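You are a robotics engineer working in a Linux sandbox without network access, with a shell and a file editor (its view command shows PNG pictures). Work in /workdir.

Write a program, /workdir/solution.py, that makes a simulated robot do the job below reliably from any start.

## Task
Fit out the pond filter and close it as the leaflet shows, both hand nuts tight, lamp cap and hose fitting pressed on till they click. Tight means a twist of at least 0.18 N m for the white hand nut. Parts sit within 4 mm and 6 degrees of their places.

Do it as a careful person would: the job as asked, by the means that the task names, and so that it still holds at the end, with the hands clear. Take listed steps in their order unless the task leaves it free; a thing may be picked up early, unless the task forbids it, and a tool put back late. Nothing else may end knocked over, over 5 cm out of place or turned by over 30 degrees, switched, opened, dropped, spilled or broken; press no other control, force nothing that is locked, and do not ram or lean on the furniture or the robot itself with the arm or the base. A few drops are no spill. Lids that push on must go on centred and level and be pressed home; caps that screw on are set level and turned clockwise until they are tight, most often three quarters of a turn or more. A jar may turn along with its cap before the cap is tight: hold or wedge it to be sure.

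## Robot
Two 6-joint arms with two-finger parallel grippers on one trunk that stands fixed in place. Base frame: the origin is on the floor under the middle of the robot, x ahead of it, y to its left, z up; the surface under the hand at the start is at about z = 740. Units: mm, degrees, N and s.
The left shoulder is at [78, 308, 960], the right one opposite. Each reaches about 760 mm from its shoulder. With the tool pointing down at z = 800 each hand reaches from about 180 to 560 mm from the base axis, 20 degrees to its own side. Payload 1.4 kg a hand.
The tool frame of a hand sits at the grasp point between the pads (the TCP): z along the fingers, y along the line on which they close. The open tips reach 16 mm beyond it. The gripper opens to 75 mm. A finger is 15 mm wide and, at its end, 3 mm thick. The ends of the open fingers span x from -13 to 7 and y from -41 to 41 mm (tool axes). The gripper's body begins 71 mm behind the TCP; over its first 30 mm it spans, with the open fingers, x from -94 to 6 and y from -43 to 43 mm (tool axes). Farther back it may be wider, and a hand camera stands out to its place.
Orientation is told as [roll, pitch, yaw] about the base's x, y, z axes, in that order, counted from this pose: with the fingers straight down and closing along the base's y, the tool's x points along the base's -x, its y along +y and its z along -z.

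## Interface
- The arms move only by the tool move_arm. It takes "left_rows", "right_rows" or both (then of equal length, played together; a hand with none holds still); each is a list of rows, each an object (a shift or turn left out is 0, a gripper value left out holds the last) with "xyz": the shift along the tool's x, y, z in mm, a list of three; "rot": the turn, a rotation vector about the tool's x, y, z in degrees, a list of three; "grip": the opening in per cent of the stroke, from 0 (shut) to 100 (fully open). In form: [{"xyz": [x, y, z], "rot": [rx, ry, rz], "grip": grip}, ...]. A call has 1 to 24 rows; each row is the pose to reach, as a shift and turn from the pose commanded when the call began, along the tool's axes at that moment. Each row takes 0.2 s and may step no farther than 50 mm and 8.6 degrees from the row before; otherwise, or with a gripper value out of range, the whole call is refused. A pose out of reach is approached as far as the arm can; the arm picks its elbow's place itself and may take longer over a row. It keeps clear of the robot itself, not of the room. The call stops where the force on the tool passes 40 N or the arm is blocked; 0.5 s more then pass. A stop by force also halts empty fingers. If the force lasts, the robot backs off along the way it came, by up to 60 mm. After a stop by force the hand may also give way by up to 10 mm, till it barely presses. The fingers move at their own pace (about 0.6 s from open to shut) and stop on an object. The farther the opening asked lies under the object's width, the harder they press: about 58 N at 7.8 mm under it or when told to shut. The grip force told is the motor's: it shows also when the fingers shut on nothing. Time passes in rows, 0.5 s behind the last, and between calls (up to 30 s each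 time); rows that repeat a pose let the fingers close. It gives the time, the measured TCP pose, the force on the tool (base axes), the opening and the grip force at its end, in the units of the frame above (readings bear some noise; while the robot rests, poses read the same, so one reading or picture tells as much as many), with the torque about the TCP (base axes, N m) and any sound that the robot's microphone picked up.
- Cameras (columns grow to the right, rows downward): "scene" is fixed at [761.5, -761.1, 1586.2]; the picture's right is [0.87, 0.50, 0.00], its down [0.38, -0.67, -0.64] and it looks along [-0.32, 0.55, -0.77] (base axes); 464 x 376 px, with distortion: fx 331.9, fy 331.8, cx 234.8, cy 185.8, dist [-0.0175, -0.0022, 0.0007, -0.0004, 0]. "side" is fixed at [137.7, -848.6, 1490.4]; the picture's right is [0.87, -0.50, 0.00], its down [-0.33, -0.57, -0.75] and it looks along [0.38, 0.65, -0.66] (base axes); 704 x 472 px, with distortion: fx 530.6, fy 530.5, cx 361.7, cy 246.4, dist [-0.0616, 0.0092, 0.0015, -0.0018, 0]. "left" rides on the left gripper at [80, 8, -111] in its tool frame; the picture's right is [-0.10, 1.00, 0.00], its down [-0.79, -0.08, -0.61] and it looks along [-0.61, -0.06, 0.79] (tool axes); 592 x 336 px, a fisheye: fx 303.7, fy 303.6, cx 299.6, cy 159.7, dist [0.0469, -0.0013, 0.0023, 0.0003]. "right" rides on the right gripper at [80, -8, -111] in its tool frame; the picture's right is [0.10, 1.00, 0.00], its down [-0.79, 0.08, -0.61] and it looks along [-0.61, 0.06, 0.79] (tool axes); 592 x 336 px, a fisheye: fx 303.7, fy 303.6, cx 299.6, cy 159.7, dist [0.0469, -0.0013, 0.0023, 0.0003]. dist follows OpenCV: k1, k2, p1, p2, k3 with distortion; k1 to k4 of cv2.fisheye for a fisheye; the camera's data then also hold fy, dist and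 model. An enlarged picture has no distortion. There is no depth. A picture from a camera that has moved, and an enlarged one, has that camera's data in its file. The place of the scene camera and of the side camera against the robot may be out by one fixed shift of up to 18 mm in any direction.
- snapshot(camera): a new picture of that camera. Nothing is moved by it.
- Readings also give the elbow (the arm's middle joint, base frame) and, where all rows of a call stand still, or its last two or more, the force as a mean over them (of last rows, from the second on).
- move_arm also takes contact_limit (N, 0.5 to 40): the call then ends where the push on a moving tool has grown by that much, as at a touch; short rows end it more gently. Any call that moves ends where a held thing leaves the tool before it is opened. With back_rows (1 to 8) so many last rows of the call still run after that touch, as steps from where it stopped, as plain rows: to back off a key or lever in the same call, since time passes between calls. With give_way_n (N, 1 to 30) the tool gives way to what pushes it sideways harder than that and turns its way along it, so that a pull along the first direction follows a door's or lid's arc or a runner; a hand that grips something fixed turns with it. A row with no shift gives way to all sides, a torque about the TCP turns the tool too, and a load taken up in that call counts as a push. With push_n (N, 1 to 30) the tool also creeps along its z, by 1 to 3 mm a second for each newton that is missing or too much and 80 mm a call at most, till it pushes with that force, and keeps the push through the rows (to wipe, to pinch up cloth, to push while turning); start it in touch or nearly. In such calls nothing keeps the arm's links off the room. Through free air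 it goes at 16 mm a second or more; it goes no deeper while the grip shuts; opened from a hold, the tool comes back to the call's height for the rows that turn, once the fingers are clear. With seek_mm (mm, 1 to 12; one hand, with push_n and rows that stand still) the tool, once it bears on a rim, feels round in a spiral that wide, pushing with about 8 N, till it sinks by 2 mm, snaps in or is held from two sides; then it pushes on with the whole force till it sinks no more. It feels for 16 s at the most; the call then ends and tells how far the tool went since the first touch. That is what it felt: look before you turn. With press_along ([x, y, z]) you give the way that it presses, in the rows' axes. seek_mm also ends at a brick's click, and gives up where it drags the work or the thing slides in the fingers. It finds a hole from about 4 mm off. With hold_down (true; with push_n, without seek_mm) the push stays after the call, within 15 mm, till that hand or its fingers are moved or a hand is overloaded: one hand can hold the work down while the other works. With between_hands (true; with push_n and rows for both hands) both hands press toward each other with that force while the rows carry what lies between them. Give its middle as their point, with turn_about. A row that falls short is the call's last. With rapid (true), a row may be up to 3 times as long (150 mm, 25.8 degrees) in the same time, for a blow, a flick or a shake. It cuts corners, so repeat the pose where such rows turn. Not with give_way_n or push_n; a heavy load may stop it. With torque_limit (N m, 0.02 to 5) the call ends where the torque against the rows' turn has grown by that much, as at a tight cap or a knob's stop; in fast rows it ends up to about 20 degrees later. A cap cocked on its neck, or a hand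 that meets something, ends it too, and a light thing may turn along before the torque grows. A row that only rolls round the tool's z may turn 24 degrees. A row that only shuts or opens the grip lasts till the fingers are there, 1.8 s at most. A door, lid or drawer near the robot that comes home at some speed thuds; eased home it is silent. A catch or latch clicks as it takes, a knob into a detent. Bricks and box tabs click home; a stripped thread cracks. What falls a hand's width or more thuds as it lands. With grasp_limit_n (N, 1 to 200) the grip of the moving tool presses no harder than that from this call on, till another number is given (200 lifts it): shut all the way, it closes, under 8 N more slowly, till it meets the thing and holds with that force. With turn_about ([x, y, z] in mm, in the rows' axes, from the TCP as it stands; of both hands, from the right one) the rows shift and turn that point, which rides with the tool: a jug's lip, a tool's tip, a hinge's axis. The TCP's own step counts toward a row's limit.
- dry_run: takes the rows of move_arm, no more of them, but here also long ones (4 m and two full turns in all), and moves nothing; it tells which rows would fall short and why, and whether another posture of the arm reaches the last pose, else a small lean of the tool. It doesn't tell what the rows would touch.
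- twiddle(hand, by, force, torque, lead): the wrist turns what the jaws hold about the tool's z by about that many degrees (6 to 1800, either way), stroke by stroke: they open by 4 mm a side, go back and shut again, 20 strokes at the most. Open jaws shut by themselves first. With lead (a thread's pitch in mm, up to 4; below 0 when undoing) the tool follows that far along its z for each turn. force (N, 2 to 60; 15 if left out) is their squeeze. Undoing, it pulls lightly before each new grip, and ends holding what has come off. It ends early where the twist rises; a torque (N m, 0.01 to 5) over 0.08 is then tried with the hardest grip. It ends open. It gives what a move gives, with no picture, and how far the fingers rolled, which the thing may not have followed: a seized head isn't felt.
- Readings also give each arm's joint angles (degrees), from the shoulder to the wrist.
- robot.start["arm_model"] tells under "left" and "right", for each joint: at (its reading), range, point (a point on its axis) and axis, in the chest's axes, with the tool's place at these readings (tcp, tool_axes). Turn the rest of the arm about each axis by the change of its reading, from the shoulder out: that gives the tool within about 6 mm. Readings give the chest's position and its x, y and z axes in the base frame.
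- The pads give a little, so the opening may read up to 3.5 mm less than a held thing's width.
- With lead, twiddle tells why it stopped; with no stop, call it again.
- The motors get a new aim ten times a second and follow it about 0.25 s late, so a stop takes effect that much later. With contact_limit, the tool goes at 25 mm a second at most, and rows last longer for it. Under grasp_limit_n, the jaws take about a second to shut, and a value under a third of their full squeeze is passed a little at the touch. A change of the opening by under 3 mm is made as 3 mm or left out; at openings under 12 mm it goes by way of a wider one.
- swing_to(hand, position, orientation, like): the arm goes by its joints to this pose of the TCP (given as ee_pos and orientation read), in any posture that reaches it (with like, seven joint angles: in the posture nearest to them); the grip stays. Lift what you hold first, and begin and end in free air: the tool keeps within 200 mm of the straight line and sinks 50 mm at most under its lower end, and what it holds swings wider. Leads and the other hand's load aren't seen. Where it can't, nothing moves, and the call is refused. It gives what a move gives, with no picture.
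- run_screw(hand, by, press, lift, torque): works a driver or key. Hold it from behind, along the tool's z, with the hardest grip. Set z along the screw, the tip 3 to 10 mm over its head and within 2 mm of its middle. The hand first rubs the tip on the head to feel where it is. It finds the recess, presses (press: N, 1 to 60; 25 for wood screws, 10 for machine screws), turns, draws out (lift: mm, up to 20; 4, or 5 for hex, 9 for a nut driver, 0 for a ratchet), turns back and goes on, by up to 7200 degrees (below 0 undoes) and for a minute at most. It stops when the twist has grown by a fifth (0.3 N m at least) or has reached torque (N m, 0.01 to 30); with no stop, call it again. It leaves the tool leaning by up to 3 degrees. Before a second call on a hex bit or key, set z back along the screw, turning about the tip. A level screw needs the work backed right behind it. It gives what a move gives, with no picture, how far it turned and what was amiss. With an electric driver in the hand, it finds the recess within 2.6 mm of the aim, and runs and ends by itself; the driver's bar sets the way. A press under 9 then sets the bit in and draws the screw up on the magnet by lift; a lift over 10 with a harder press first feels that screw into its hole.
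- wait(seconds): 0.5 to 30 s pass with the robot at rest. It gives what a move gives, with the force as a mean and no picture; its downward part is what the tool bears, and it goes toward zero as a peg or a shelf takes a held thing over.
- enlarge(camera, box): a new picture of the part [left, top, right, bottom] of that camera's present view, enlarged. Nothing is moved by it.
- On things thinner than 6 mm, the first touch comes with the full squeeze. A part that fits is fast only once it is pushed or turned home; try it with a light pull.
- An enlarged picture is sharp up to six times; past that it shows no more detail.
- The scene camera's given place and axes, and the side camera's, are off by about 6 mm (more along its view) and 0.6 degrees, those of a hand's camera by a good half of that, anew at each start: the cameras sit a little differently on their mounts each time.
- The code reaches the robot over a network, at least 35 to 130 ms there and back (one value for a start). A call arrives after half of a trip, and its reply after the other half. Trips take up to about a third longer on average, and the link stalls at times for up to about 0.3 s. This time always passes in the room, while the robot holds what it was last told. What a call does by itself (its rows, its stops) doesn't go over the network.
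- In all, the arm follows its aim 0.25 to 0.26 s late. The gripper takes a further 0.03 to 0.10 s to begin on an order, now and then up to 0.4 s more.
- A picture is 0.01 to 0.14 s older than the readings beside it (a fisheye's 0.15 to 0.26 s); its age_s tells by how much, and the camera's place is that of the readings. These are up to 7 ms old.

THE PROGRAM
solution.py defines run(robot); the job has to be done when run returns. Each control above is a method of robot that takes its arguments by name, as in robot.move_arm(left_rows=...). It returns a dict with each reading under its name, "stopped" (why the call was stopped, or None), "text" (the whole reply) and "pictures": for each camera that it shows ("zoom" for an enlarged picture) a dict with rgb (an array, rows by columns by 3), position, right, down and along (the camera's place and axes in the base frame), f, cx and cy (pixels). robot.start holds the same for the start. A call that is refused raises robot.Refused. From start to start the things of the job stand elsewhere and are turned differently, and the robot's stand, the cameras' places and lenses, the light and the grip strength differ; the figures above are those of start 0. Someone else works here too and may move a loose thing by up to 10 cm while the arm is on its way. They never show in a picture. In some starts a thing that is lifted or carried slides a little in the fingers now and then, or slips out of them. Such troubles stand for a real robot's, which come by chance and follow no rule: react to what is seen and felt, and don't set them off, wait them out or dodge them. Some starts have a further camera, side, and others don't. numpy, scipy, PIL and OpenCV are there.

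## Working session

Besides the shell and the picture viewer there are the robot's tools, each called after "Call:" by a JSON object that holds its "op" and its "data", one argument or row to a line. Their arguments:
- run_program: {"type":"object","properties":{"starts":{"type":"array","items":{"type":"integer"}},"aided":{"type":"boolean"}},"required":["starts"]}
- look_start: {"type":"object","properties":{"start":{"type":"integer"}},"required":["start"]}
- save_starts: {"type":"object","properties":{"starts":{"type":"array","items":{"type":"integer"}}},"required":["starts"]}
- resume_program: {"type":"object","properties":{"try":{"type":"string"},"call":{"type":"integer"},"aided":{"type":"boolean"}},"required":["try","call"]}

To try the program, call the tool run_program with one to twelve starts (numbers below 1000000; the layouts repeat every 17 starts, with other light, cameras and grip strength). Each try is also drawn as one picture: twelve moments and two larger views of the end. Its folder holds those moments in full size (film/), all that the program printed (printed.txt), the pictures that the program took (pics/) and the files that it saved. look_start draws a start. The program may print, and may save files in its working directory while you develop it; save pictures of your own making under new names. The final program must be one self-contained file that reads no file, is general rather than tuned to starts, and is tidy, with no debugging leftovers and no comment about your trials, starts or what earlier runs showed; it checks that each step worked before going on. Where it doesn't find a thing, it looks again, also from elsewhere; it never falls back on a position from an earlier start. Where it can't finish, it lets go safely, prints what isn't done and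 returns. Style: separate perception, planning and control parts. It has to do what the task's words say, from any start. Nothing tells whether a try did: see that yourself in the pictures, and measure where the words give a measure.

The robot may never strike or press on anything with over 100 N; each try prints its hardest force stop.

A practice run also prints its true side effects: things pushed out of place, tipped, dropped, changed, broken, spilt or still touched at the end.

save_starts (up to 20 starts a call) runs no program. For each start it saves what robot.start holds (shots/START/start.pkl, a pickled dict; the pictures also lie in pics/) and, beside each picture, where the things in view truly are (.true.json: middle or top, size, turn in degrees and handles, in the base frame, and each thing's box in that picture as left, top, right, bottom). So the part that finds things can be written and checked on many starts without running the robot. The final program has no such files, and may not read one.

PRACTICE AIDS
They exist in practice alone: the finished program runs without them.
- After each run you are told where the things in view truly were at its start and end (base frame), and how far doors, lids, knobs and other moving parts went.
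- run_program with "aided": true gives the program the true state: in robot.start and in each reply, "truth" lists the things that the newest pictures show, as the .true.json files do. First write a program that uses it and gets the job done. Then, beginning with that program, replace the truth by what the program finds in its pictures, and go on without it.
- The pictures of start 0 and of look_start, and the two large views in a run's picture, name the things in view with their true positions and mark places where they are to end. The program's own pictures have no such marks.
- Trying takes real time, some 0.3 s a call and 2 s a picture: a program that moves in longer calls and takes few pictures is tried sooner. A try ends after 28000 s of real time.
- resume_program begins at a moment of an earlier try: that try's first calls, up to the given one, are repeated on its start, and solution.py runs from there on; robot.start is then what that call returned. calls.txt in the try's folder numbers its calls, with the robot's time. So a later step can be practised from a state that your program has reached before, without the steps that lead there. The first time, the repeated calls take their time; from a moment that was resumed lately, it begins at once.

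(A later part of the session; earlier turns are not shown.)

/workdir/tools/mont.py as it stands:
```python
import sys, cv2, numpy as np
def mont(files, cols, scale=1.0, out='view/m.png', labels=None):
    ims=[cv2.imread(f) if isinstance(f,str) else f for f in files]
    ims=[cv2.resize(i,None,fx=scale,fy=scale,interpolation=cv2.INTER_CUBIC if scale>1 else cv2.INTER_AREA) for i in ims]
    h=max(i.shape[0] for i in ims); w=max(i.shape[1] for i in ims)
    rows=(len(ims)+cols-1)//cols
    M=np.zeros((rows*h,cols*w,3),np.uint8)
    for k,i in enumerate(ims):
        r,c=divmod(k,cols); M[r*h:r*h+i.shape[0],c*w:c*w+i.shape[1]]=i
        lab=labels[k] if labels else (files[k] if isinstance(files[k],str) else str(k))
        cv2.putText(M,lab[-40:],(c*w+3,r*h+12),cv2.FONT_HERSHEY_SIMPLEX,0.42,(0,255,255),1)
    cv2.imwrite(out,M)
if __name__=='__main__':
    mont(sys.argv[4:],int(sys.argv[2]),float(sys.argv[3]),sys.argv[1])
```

```bash
cd /workdir; ls -R runs | head -60; cut -c1-700 runs/002_start0/printed.txt; cat runs/002_start0/calls.txt
```

```text
runs:
002_start0

runs/002_start0:
calls.txt
film
film.png
pics
printed.txt
solution.py

runs/002_start0/film:
00_0s.png
01_0s.png
02_0s.png
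03_0s.png
04_0s.png
05_0s.png
06_2s.png
07_2s.png
08_2s.png
09_2s.png
10_2s.png
11_2s.png

runs/002_start0/pics:
000_left.json
000_left.png
000_right.json
000_right.png
000_scene.json
000_scene.png
000_side.json
000_side.png
001_zoom.json
001_zoom.png
002_zoom.json
002_zoom.png
003_zoom.json
003_zoom.png
004_zoom.json
004_zoom.png
005_zoom.json
005_zoom.png
006_zoom.json
006_zoom.png
007_zoom.json
007_zoom.png
008_zoom.json
008_zoom.png
009_zoom.json
009_zoom.png
010_right.json
010_right.png
011_zoom.json
011_zoom.png
['Refused', 'start']
{'position': array([ 137.7, -848.6, 1490.4]), 'right': array([ 0.8651, -0.5016,  0.    ]), 'down': array([-0.331 , -0.5708, -0.7515]), 'along': array([ 0.377 ,  0.6501, -0.6598]), 'f': 1097.8, 'cx': 202.2, 'cy': 424.5, 'age_s': 0.038, 'rgb': (474, 704, 3)}
{'position': array([ 137.7, -848.6, 1490.4]), 'right': array([ 0.8651, -0.5016,  0.    ]), 'down': array([-0.331 , -0.5708, -0.7515]), 'along': array([ 0.377 ,  0.6501, -0.6598]), 'f': 2231.5, 'cx': 124.3, 'cy': 837.7, 'age_s': 0.042, 'rgb': (474, 704, 3)}
{'position': array([ 137.7, -848.6, 1490.4]), 'right': array([ 0.8651, -0.5016,  0.    ]), 'down': array([-0.331 , -0.5708, -0.7515]), 'along': array([ 0.377 ,  0.6501, -0.6598]), 'f': 2233.2, 'cx': -130.9, 'cy': 711.4, 'age_s': 0.035, 'rgb': (474, 704, 3)}
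{'position': array([ 137.7, -848.6, 1490.4]), 'right': array([ 0.8651, -0.5016,  0.    ]), 'down': array([-0.331 , -0.5708, -0.7515]), 'along': array([ 0.377 ,  0.6501, -0.6598]), 'f': 2261.4, 'cx': 208.5, 'cy': 585.9, 'age_s': 0.028, 'rgb': (474, 704, 3)}
{'position': array([ 137.7, -848.6, 1490.4]), 'right': array([ 0.8651, -0.5016,  0.    ]), 'down': array([-0.331 , -0.5708, -0.7515]), 'along': array([ 0.377 ,  0.6501, -0.6598]), 'f': 2268.6, 'cx': -6.7, 'cy': 372.3, 'age_s': 0.032, 'rgb': (474, 704, 3)}
{'position': array([ 137.7, -848.6, 1490.4]), 'right': array([ 0.8651, -0.5016,  0.    ]), 'down': array([-0.331 , -0.5708, -0.7515]), 'along': array([ 0.377 ,  0.6501, -0.6598]), 'f': 1669.0, 'cx': 436.1, 'cy': 336.2, 'age_s': 0.025, 'rgb': (474, 704, 3)}
{'position': array([ 137.7, -848.6, 1490.4]), 'right': array([ 0.8651, -0.5016,  0.    ]), 'down': array([-0.331 , -0.5708, -0.7515]), 'along': array([ 0.377 ,  0.6501, -0.6598]), 'f': 1183.4, 'cx': 659.4, 'cy': 308.3, 'age_s': 0.029, 'rgb': (474, 704, 3)}
{'position': array([ 137.7, -848.6, 1490.4]), 'right': array([ 0.8651, -0.5016,  0.    ]), 'down': array([-0.331 , -0.5708, -0.7515]), 'along': array([ 0.377 ,  0.6501, -0.6598]), 'f': 1460.8, 'cx': 341.9, 'cy': -65.0, 'age_s': 0.032, 'rgb': (474, 704, 3)}
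2.75 times; it has an f, cx and cy of its own
taken ['right']
{'position': array([ 233.6, -250. , 1107. ]), 'right': array([-0.1068,  0.9942,  0.0107]), 'down': array([0.7795, 0.077 , 0.6216]), 'along': array([ 0.6172,  0.0747, -0.7832]), 'f': 634.6, 'cx': 20.8, 'cy': 240.7, 'age_s': 0.19, 'rgb': (592, 592, 3)}
time_s: 1.5
left_ee_pos: [285.3, 428.5, 994.7]
left_orientation: [0.6, 1.1, 0.6]
left_wrist_force: [-1.1, 0.2, 0.3]
left_wrist_torque: [0.0, 0.06, 0.01]
left_gripper_width: 75.1
left_grasp_force: 0.1
left_joint angles: [-25.0, 6.5, 0.0, 94.6, 79.7, 91.0, -24.4]
left_elbow: [105.0, 321.1, 1222.1]
right_ee_pos: [313.5, -240.9, 1002.0]
right_orientation: [0.6, -0.5, 0.4]
right_wrist_force: [-2.1, -0.1, -2.6]
right_wrist_torque: [0.05, -0.07, 0.05]
right_gripper_width: 75.1
right_grasp_force: 0.1
right_joint angles: [11.0, 6.4, 0.0, 92.7, 80.3, 89.5, 10.6]
right_elbow: [109.0, -290.9, 1222.0]
right joints allow a turn about the tool's z of: [110.0, -130.0]
chest position: [0.1, -0.1, 959.8]
chest axes: [[1.0, 0.0, 0.0], [0.0, 1.0, 0.0], [0.0, 0.0, 1.0]] [] ['stopped', 'text', 'time_s', 'left_ee_pos', 'left_orientation', 'left_wrist_force', 'left_wrist_torque', 'left_gripper_width', 'left_grasp_force', 'left_joint angles', 'left_elbow', 'right_ee_pos', 'right_orientation', 'right_wrist_force', 'right_wrist_torque', 'right_gripper_width', 'right_grasp_force', 'right_joint angles', 'right_elbow', "right joints allow a turn about the tool's z of", 'chest position', 'chest axes', 'truth', 'pictures']
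{'stopped': None, 'text': 'right hand would fall short: row 1, 2 (row 1: joint 4 at its end (1 is at the shoulder); short by 72.0 mm and 0.0 degrees; no clear posture reaches the last pose from here)', 'right hand would fall short': 'row 1, 2 (row 1: joint 4 at its end (1 is at the shoulder); short by 72.0 mm and 0.0 degrees; no clear posture reaches the last pose from here)', 'truth': [{'name': 'filter tank', 'centre': [516.0, -55.0, 804.0], 'size': [312.0, 158.0, 128.0], 'yaw': -108.0, 'tilt': 0, 'foot_top_z': [740.0, 868.0]}, {'name': 'yellow divider', 'centre': [269.0, 13.0, 792.0], 'size': [4.0, 138.0, 88.0], 'yaw': 17.0, 'tilt': 2, 'foot_top_z': [748.0, 836.0]}, {'name': 'white divider
1 0.1 s enlarge
2 0.1 s enlarge
3 0.2 s enlarge
4 0.2 s enlarge
5 0.3 s enlarge
6 0.4 s enlarge
7 0.4 s enlarge
8 0.5 s enlarge
9 0.6 s enlarge
10 0.6 s snapshot
11 0.7 s enlarge
12 1.5 s move_arm
13 1.5 s dry_run
```

View /workdir/runs/002_start0/film.png

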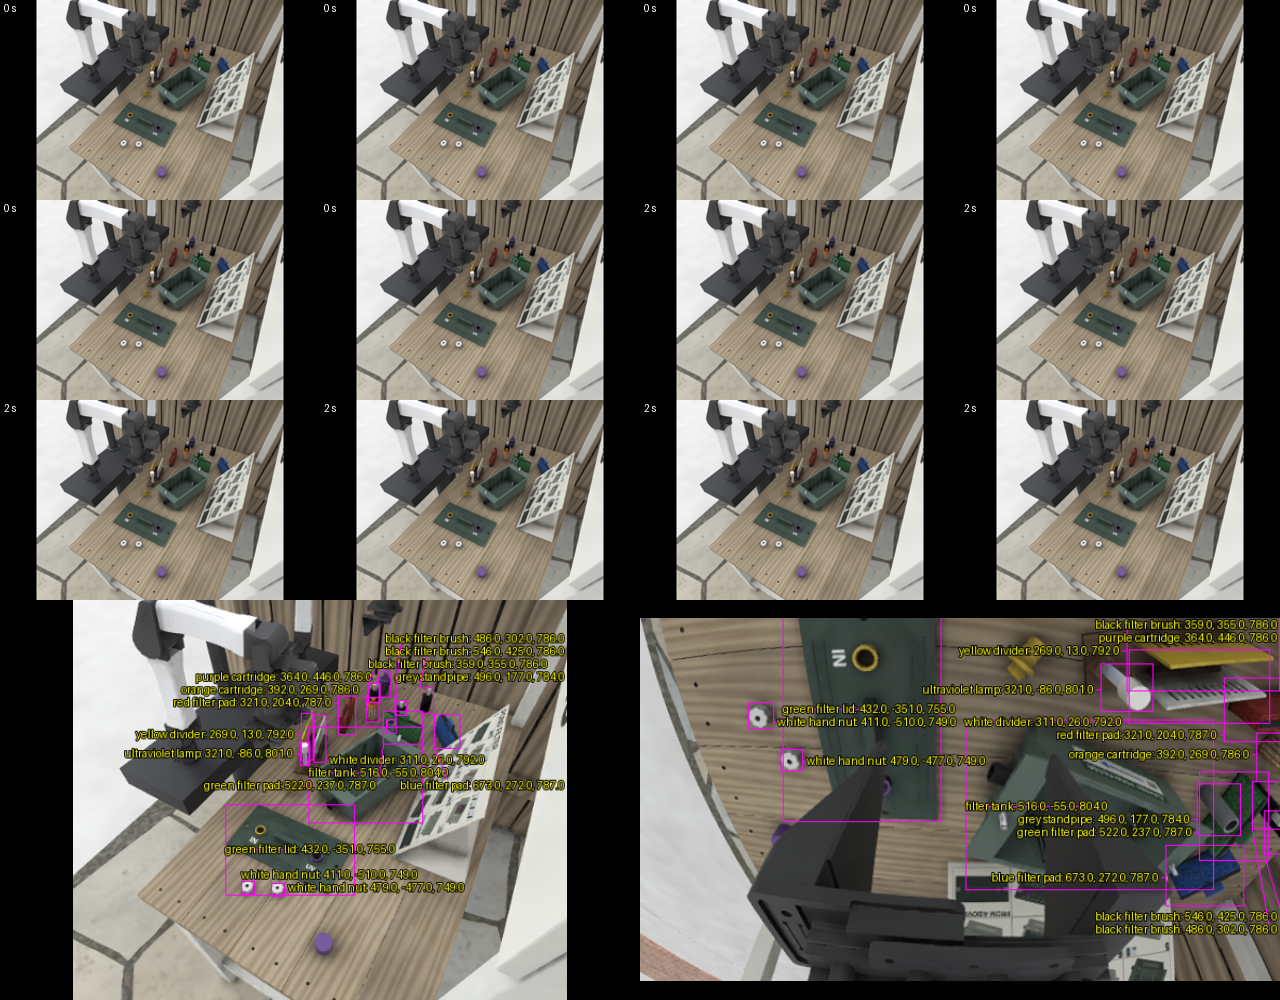

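```bash
cd /workdir; P=runs/002_start0/pics; python3 tools/mont.py view/m.png 2 1.3 $P/002_zoom.png $P/003_zoom.png $P/004_zoom.png $P/005_zoom.png; python3 tools/mont.py view/m2.png 3 1 $P/001_zoom.png $P/006_zoom.png $P/007_zoom.png $P/008_zoom.png $P/009_zoom.png $P/011_zoom.png
```

```text
(no output)
```

View /workdir/view/m.png

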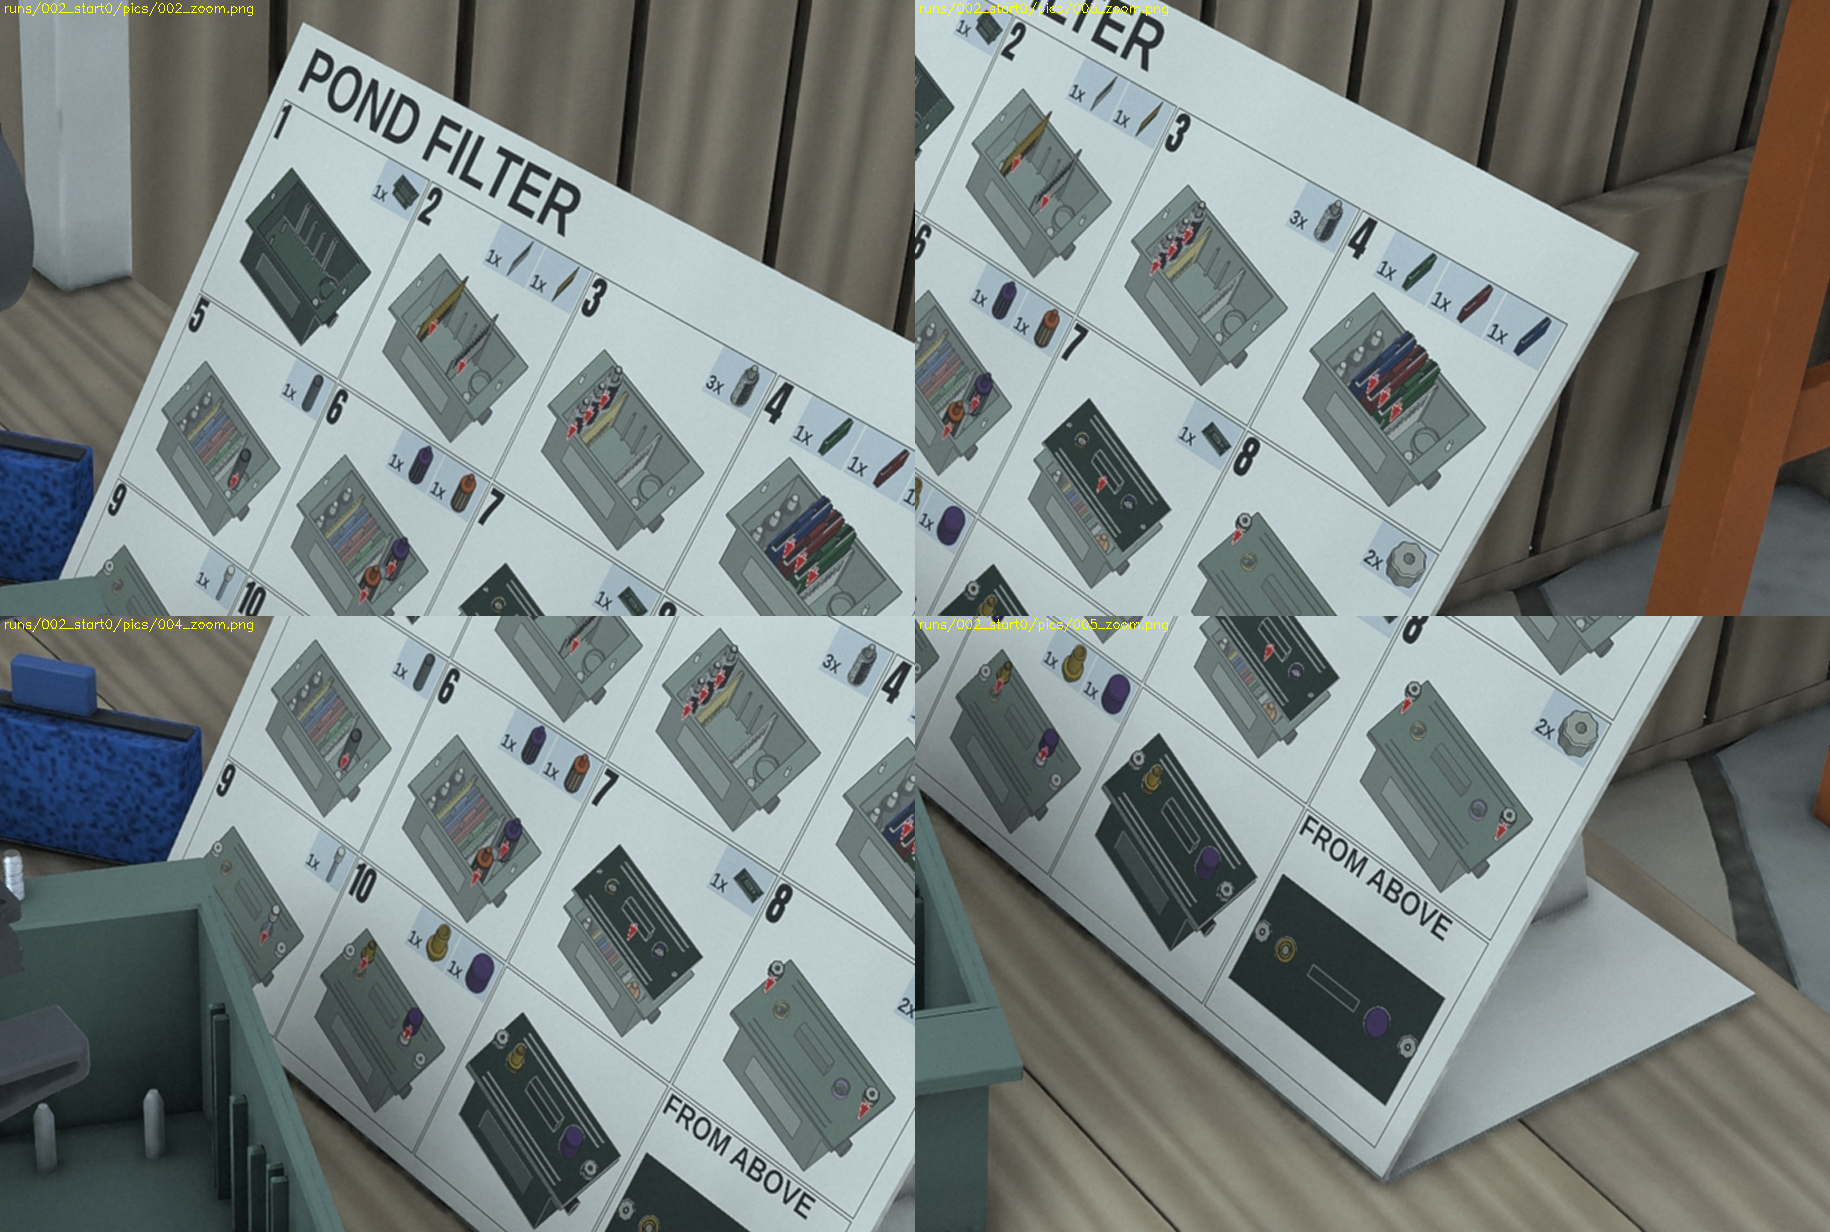

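View /workdir/view/m2.png

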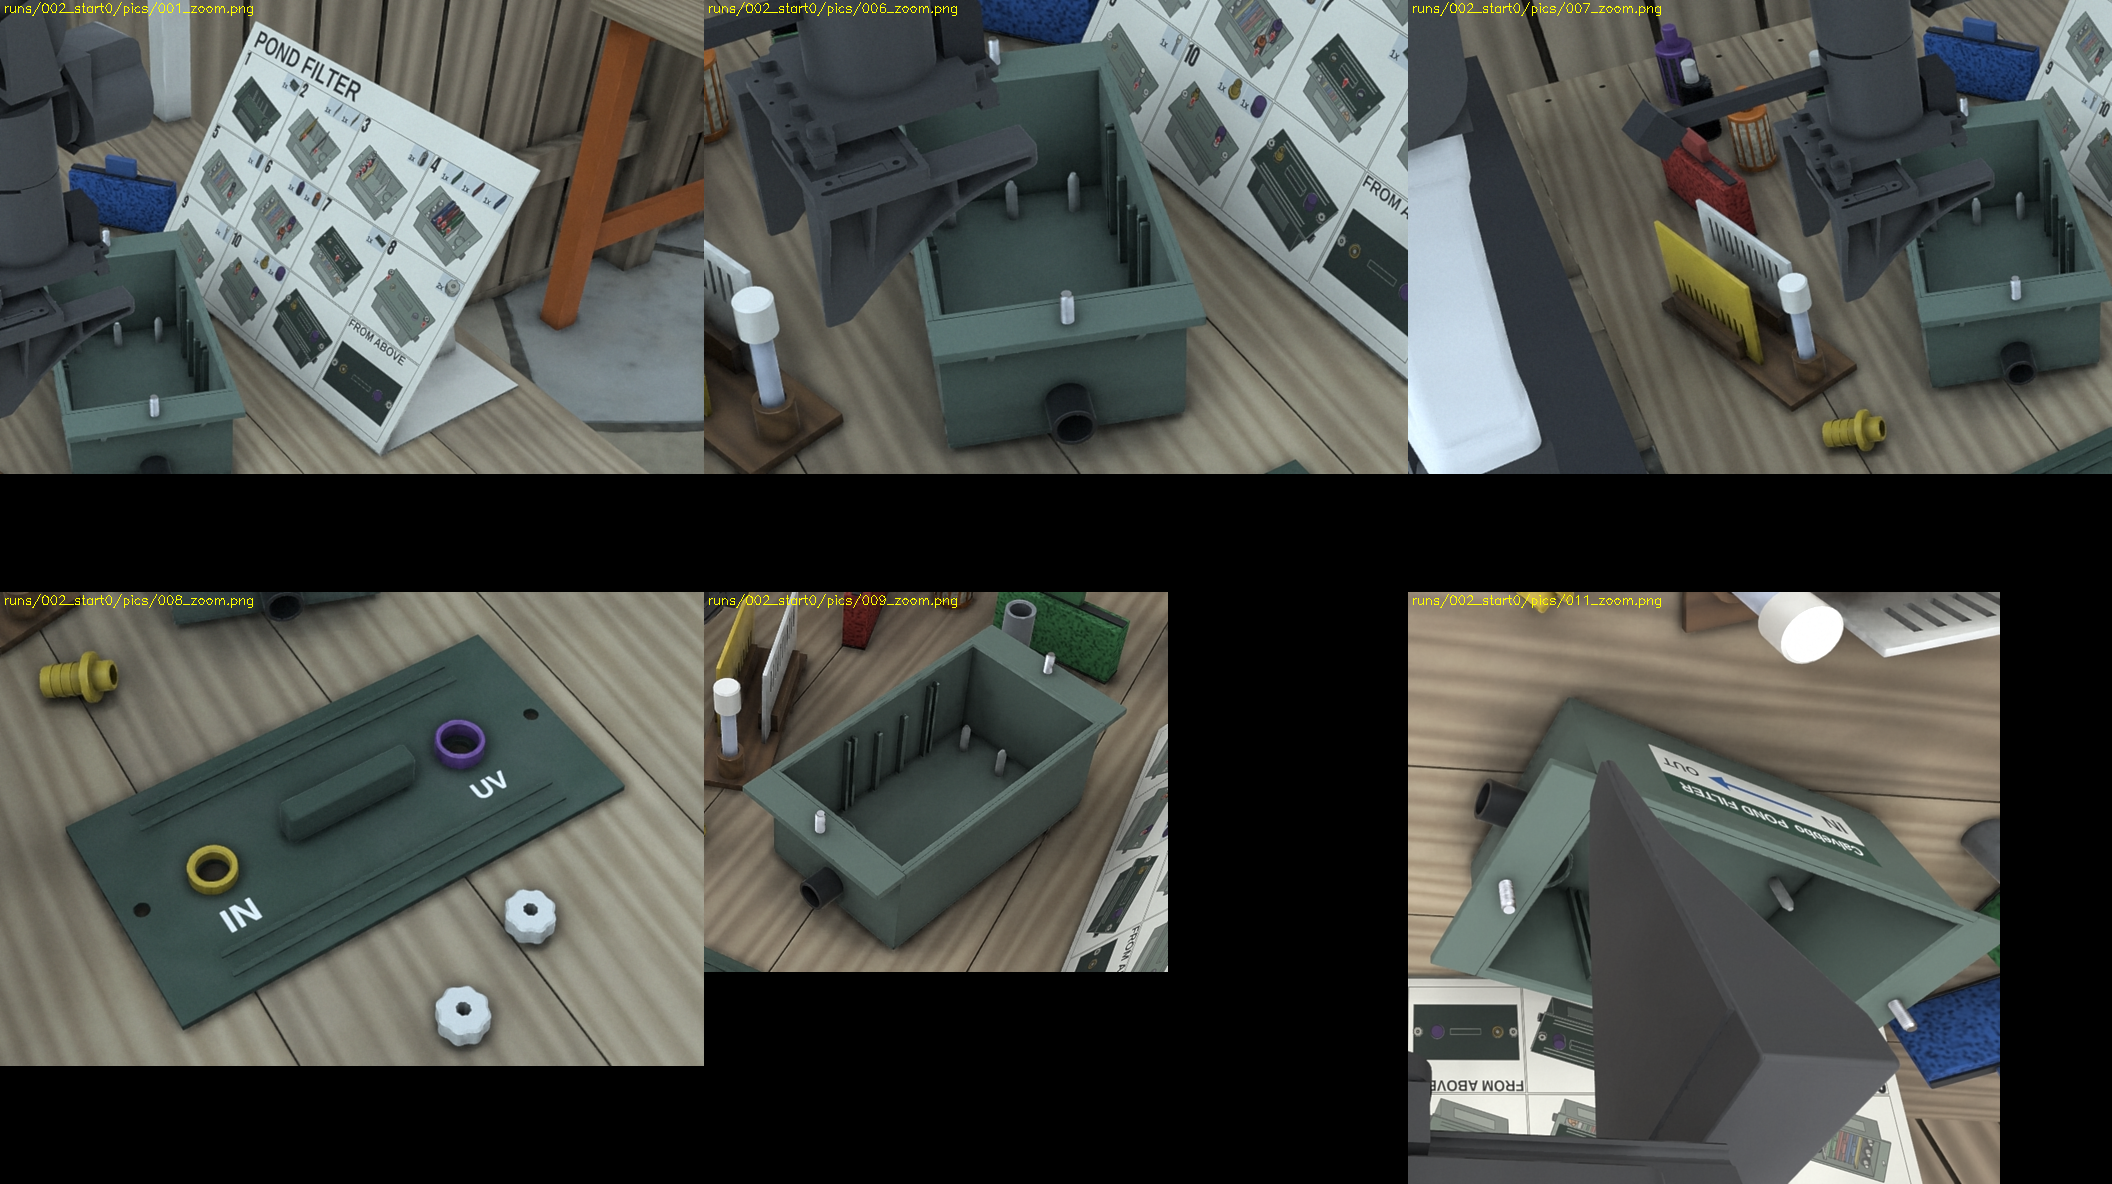

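```bash
cd /workdir; python3 tools/mont.py view/m.png 3 0.95 $(for i in 1 2 3 4 5 6 7 8 9; do echo shots/$i/pics/000_side.png; done); python3 tools/mont.py view/m2.png 3 0.95 $(for i in 10 11 12 13 14 15 16; do echo shots/$i/pics/000_side.png; done) shots/14/pics/000_scene.png shots/15/pics/000_scene.png
```

```text
(no output)
```

View /workdir/view/m.png

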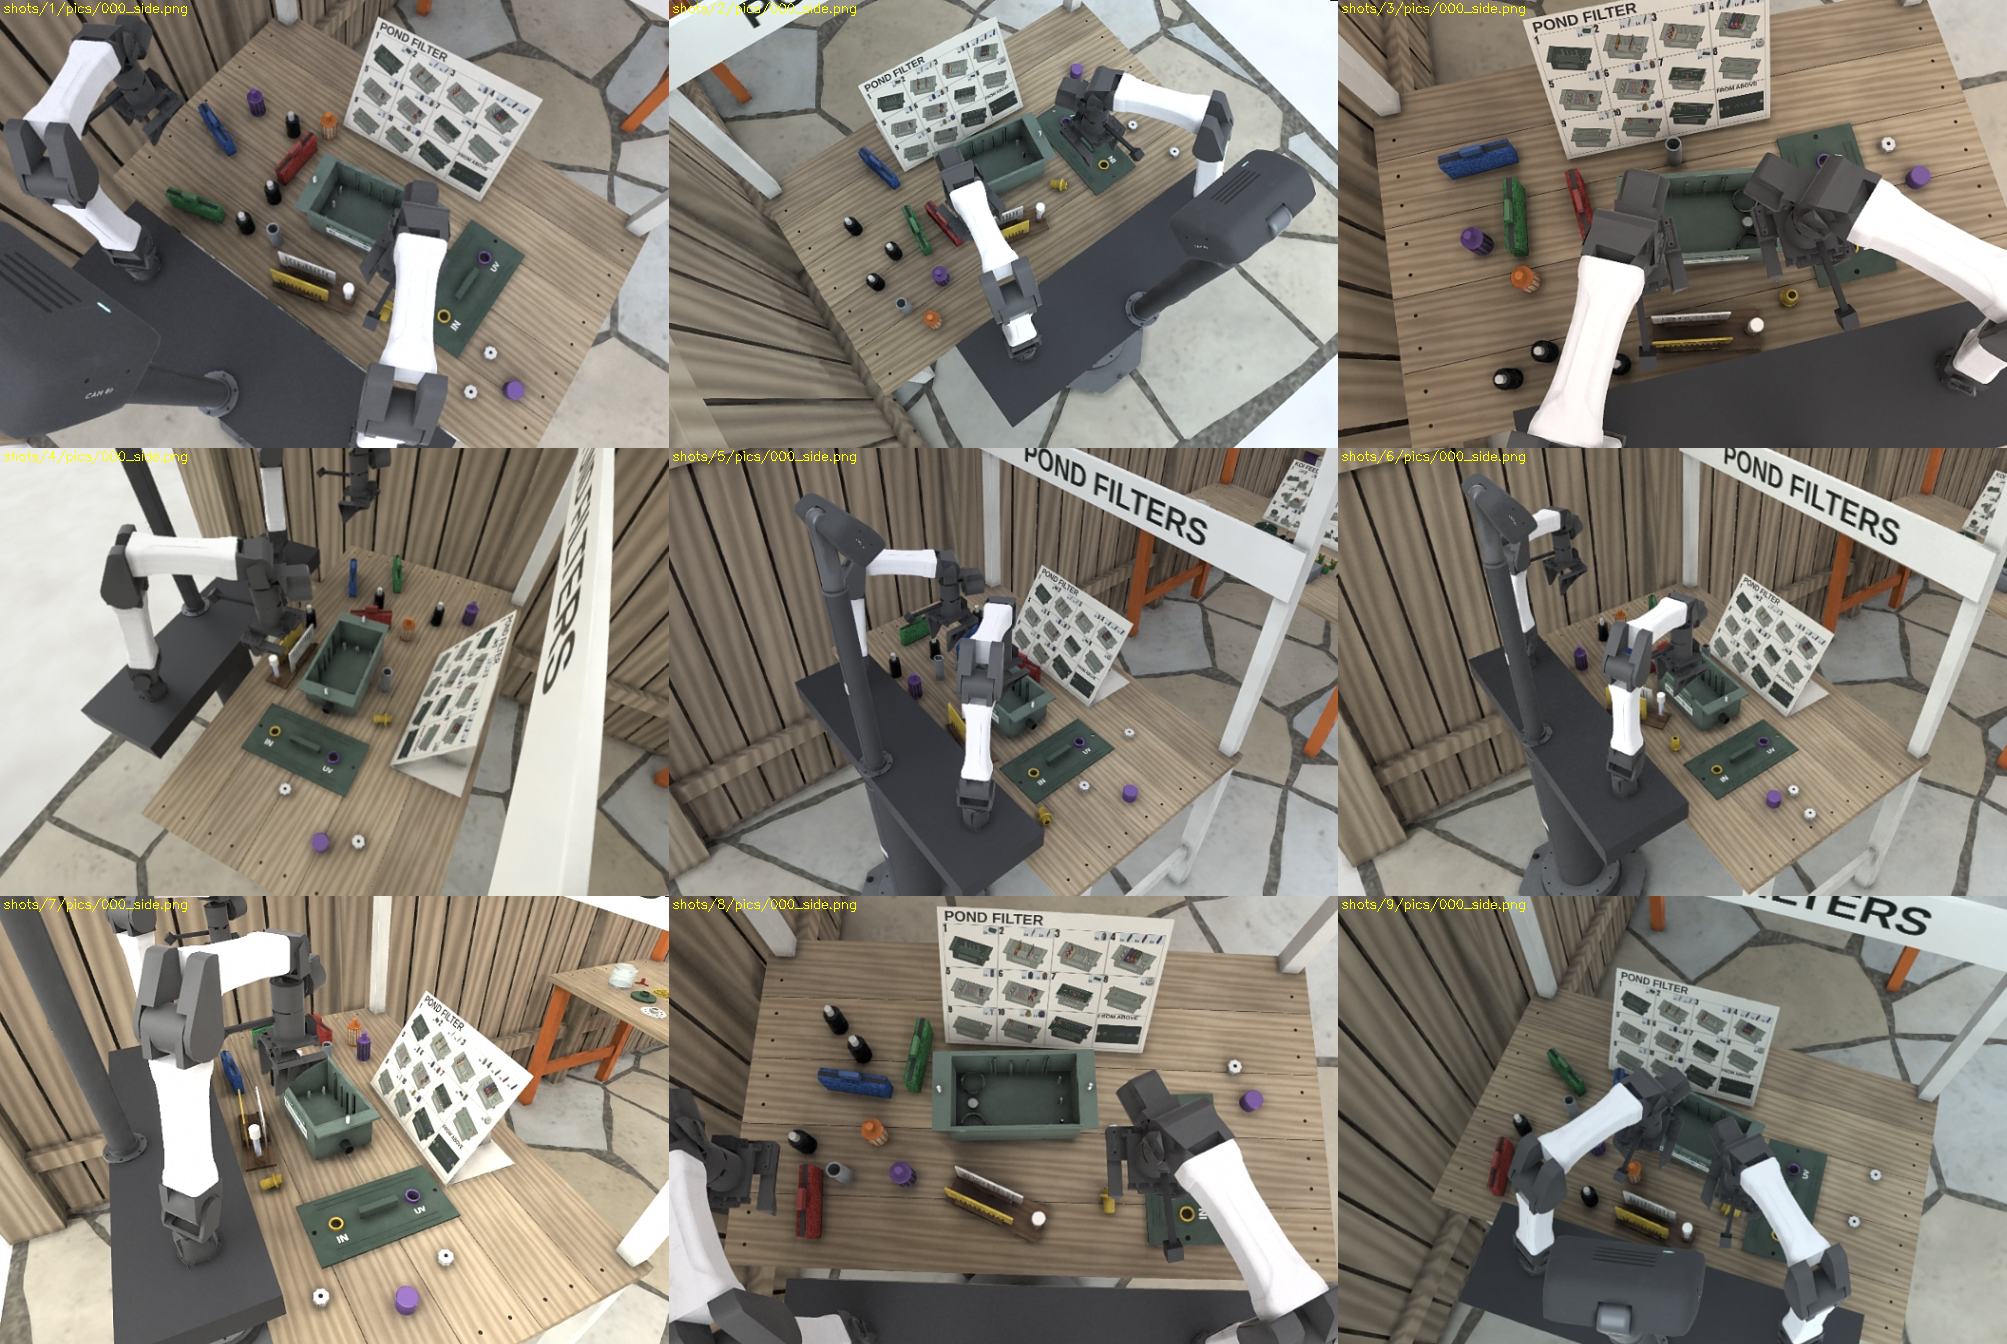

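View /workdir/view/m2.png

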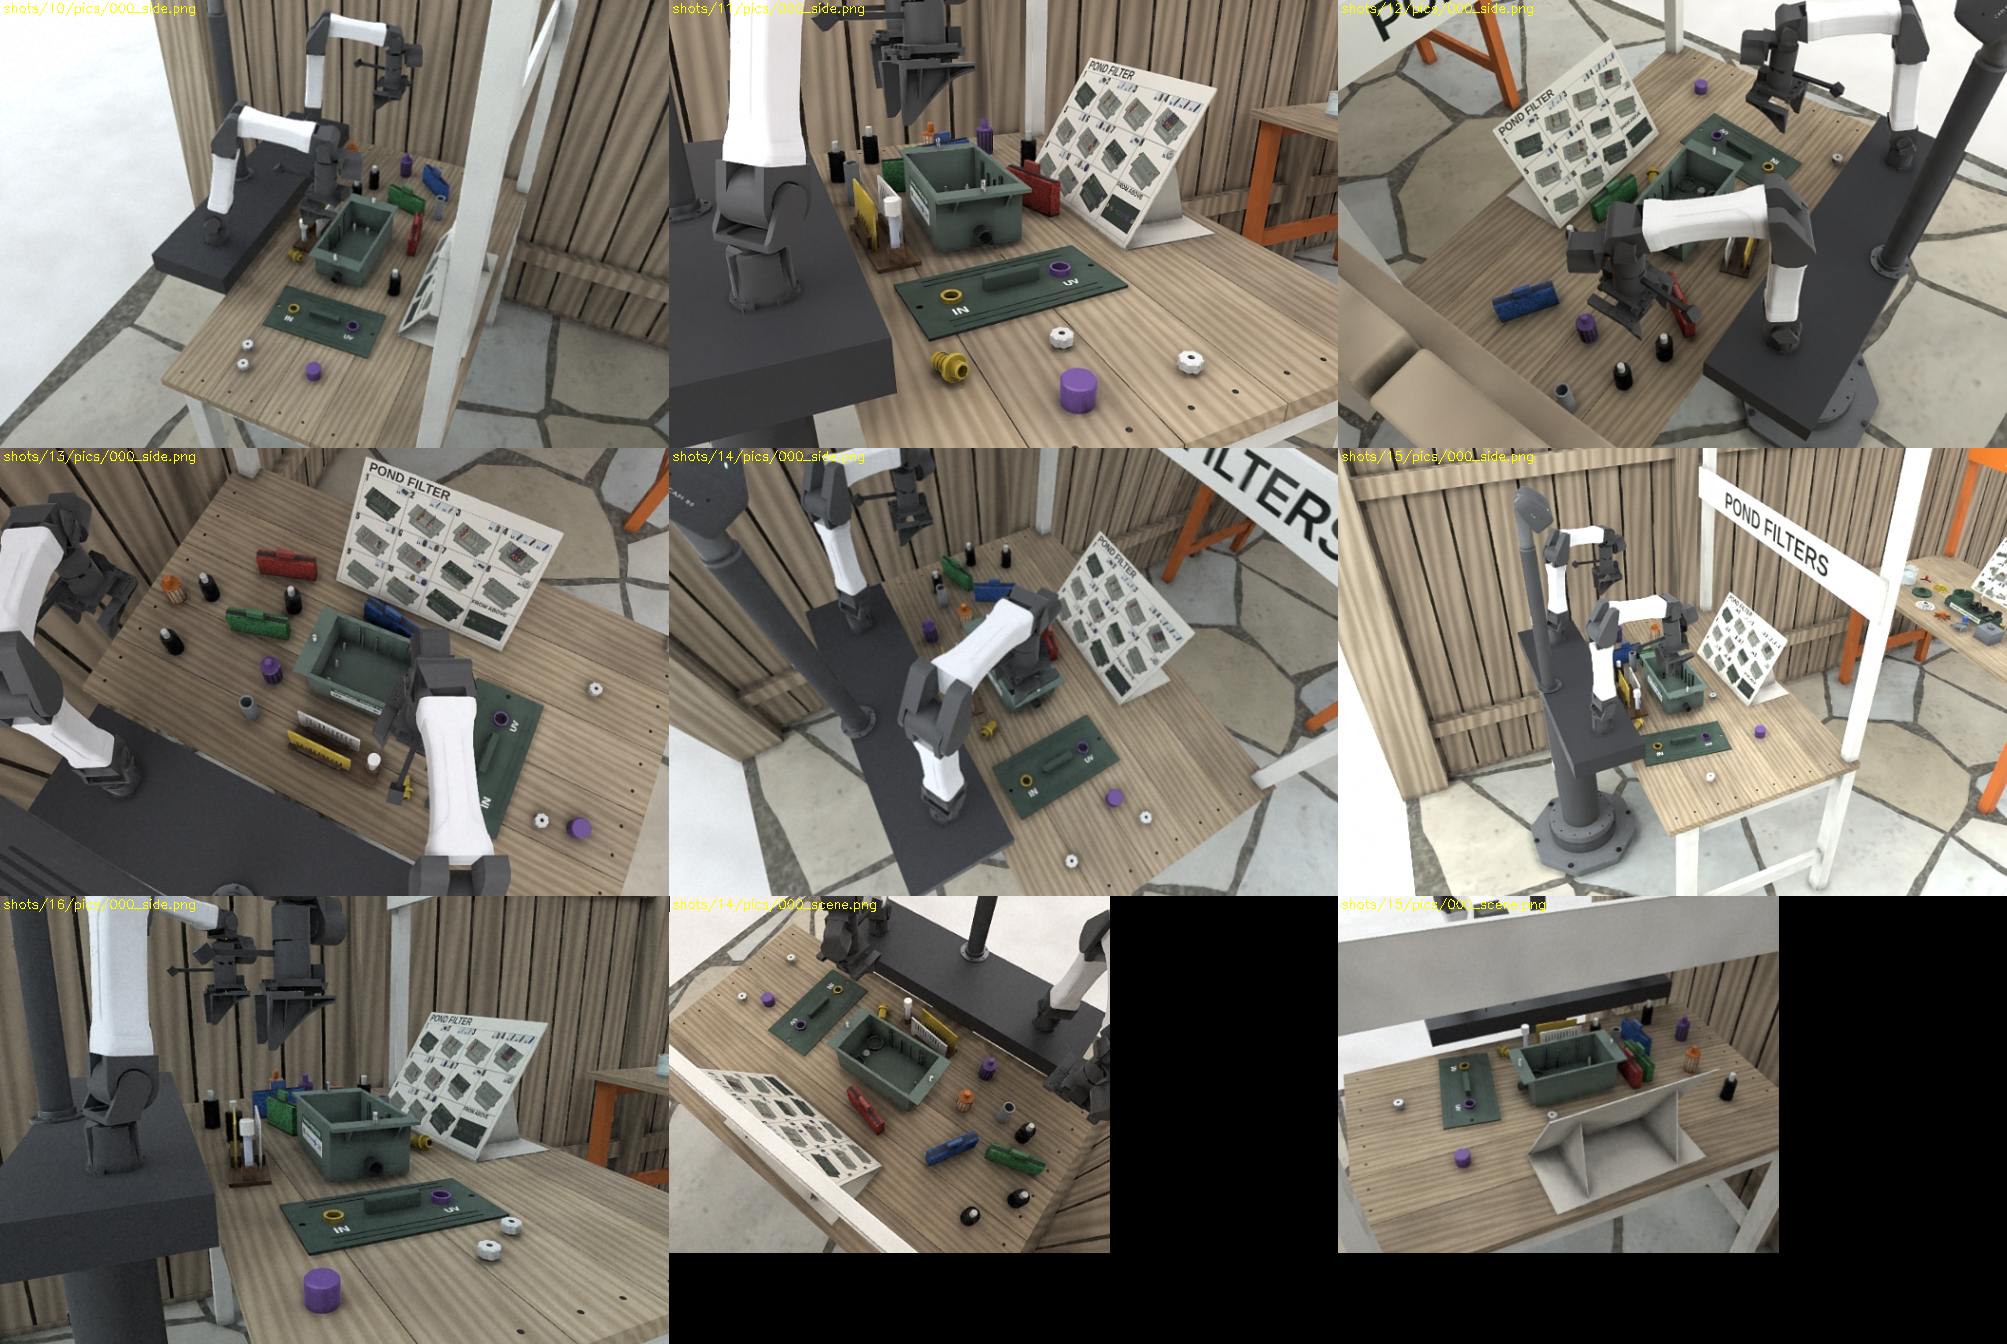

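```bash
cd /workdir; cat > tools/truth.py <<'EOF'
import json,glob,pickle,numpy as np
def truth(s):
    T={}
    for f in glob.glob(f'/workdir/shots/{s}/pics/*.true.json'):
        for t in json.load(open(f))['things']:
            T[(t['name'],tuple(t['centre']))]=t
    return [t for k,t in sorted(T.items())]
def start(s): return pickle.load(open(f'/workdir/shots/{s}/start.pkl','rb'))
EOF
python3 - <<'EOF'
import sys; sys.path.insert(0,'tools')
from truth import *
import cv2
from mont import mont
col={'black':(0,0,0),'blue':(255,0,0),'filter':(90,120,90),'green':(0,160,0),'grey':(128,128,128),'orange':(0,128,255),'purple':(200,0,160),'red':(0,0,255),'ultraviolet':(255,200,0),'white':(200,200,200),'yellow':(0,220,220)}
ims=[]
for s in range(17):
    im=np.full((270,400,3),255,np.uint8)
    P=lambda x,y:(int(200-y*0.3),int(262-x*0.3))
    for sy in (300,-300):
        cv2.circle(im,P(60,sy),4,(0,0,0),-1)
        for r in (400,500,600): cv2.circle(im,P(60,sy),int(r*.3),(230,230,230),1)
    T=truth(s)
    for t in T:
        c=np.array(t['centre'][:2]); a=np.radians(t['yaw']); R=np.array([[np.cos(a),-np.sin(a)],[np.sin(a),np.cos(a)]])
        pts=[c+R@(np.array([i,j])*t['size'][:2]/2) for i,j in ((1,1),(1,-1),(-1,-1),(-1,1))]
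        cv2.polylines(im,[np.array([P(*p) for p in pts])],True,col[t['name'].split()[0]],2)
        if t['name'] in('filter tank','green filter lid'): cv2.line(im,P(*c),P(*(c+R@[150,0])),(0,0,255),1)
    ims.append(im)
    print(s,len(T),[(t['centre'],t['yaw']) for t in T if t['name'] in('filter tank','green filter lid','white divider')], set(t['tilt'] for t in T))
mont(ims,5,1,'view/m.png')
EOF
cat > solution.py <<'EOF'
import numpy as np, cv2
def proj(p,P):
    d=np.array(P,float)-p['position']; z=d@p['along']
    return np.array([p['f']*(d@p['right'])/z+p['cx'],p['f']*(d@p['down'])/z+p['cy']])
def run(robot):
    p=robot.start['pictures']['side']
    hsv=cv2.cvtColor(p['rgb'],cv2.COLOR_RGB2HSV)
    tank=[t for t in robot.start['truth'] if t['name']=='filter tank'][0]
    c=np.array(tank['centre'])
    for dy in (110,-30):
      for z in (920,810):
        x=c[0]+230+(z-740)*0.45
        u=proj(p,[x,c[1]+dy-40,z]); d=np.linalg.norm(np.array([x,c[1]+dy-40,z])-p['position'])
        h=p['f']*100/d
        robot.enlarge(camera='side',box=[int(max(0,u[0]-1.5*h)),int(max(0,u[1]-h)),int(min(704,u[0]+1.5*h)),int(u[1]+h)])
EOF
```

```text
0 16 [([516.0, -55.0, 804.0], -108.0), ([432.0, -351.0, 755.0], 2.0), ([311.0, 26.0, 792.0], 17.0)] {0, 2}
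1 16 [([472.0, -8.0, 804.0], -80.0), ([479.0, -291.0, 755.0], -1.0), ([280.0, 29.0, 792.0], 15.0)] {0, 2}
2 16 [([533.0, 47.0, 804.0], 79.0), ([446.0, -220.0, 755.0], 1.0), ([380.0, 140.0, 792.0], -14.0)] {0, 2}
3 16 [([421.0, 44.0, 804.0], -99.0), ([410.0, -222.0, 755.0], 0.0), ([251.0, 111.0, 792.0], -10.0)] {0, 2}
4 16 [([458.0, 36.0, 804.0], -86.0), ([460.0, -222.0, 755.0], 0.0), ([306.0, 43.0, 792.0], -1.0)] {0, 2}
5 16 [([420.0, 50.0, 804.0], -90.0), ([410.0, -222.0, 755.0], 0.0), ([277.0, 10.0, 792.0], -9.0)] {0, 2}
6 16 [([481.0, -54.0, 804.0], -91.0), ([438.0, -326.0, 755.0], 0.0), ([295.0, 42.0, 792.0], 31.0)] {0, 2}
7 16 [([409.0, 46.0, 804.0], -87.0), ([410.0, -272.0, 755.0], 0.0), ([256.0, 69.0, 792.0], -7.0)] {0, 2}
8 16 [([523.0, 46.0, 804.0], 93.0), ([401.0, -300.0, 755.0], 2.0), ([345.0, 89.0, 792.0], -23.0)] {0, 2}
9 16 [([494.0, 55.0, 804.0], -100.0), ([405.0, -214.0, 755.0], 1.0), ([271.0, 106.0, 792.0], -6.0)] {0, 2}
10 16 [([410.0, -86.0, 804.0], -91.0), ([435.0, -363.0, 755.0], 2.0), ([280.0, -10.0, 792.0], -3.0)] {0, 2}
11 16 [([402.0, 72.0, 804.0], -93.0), ([388.0, -199.0, 755.0], 3.0), ([268.0, 53.0, 792.0], 3.0)] {0, 2}
12 16 [([454.0, 83.0, 804.0], -88.0), ([453.0, -192.0, 755.0], -6.0), ([297.0, 100.0, 792.0], 17.0)] {0, 2}
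13 16 [([487.0, -30.0, 804.0], -87.0), ([442.0, -310.0, 755.0], 1.0), ([329.0, 5.0, 792.0], 0.0)] {0, 2}
14 16 [([399.0, 6.0, 804.0], -89.0), ([363.0, -308.0, 755.0], 1.0), ([268.0, 52.0, 792.0], -8.0)] {0, 2}
15 16 [([414.0, -80.0, 804.0], -91.0), ([331.0, -366.0, 755.0], -8.0), ([271.0, -43.0, 792.0], -4.0)] {0, 2}
16 16 [([466.0, -63.0, 804.0], -93.0), ([433.0, -324.0, 755.0], -1.0), ([296.0, -20.0, 792.0], -9.0)] {0, 2}
```

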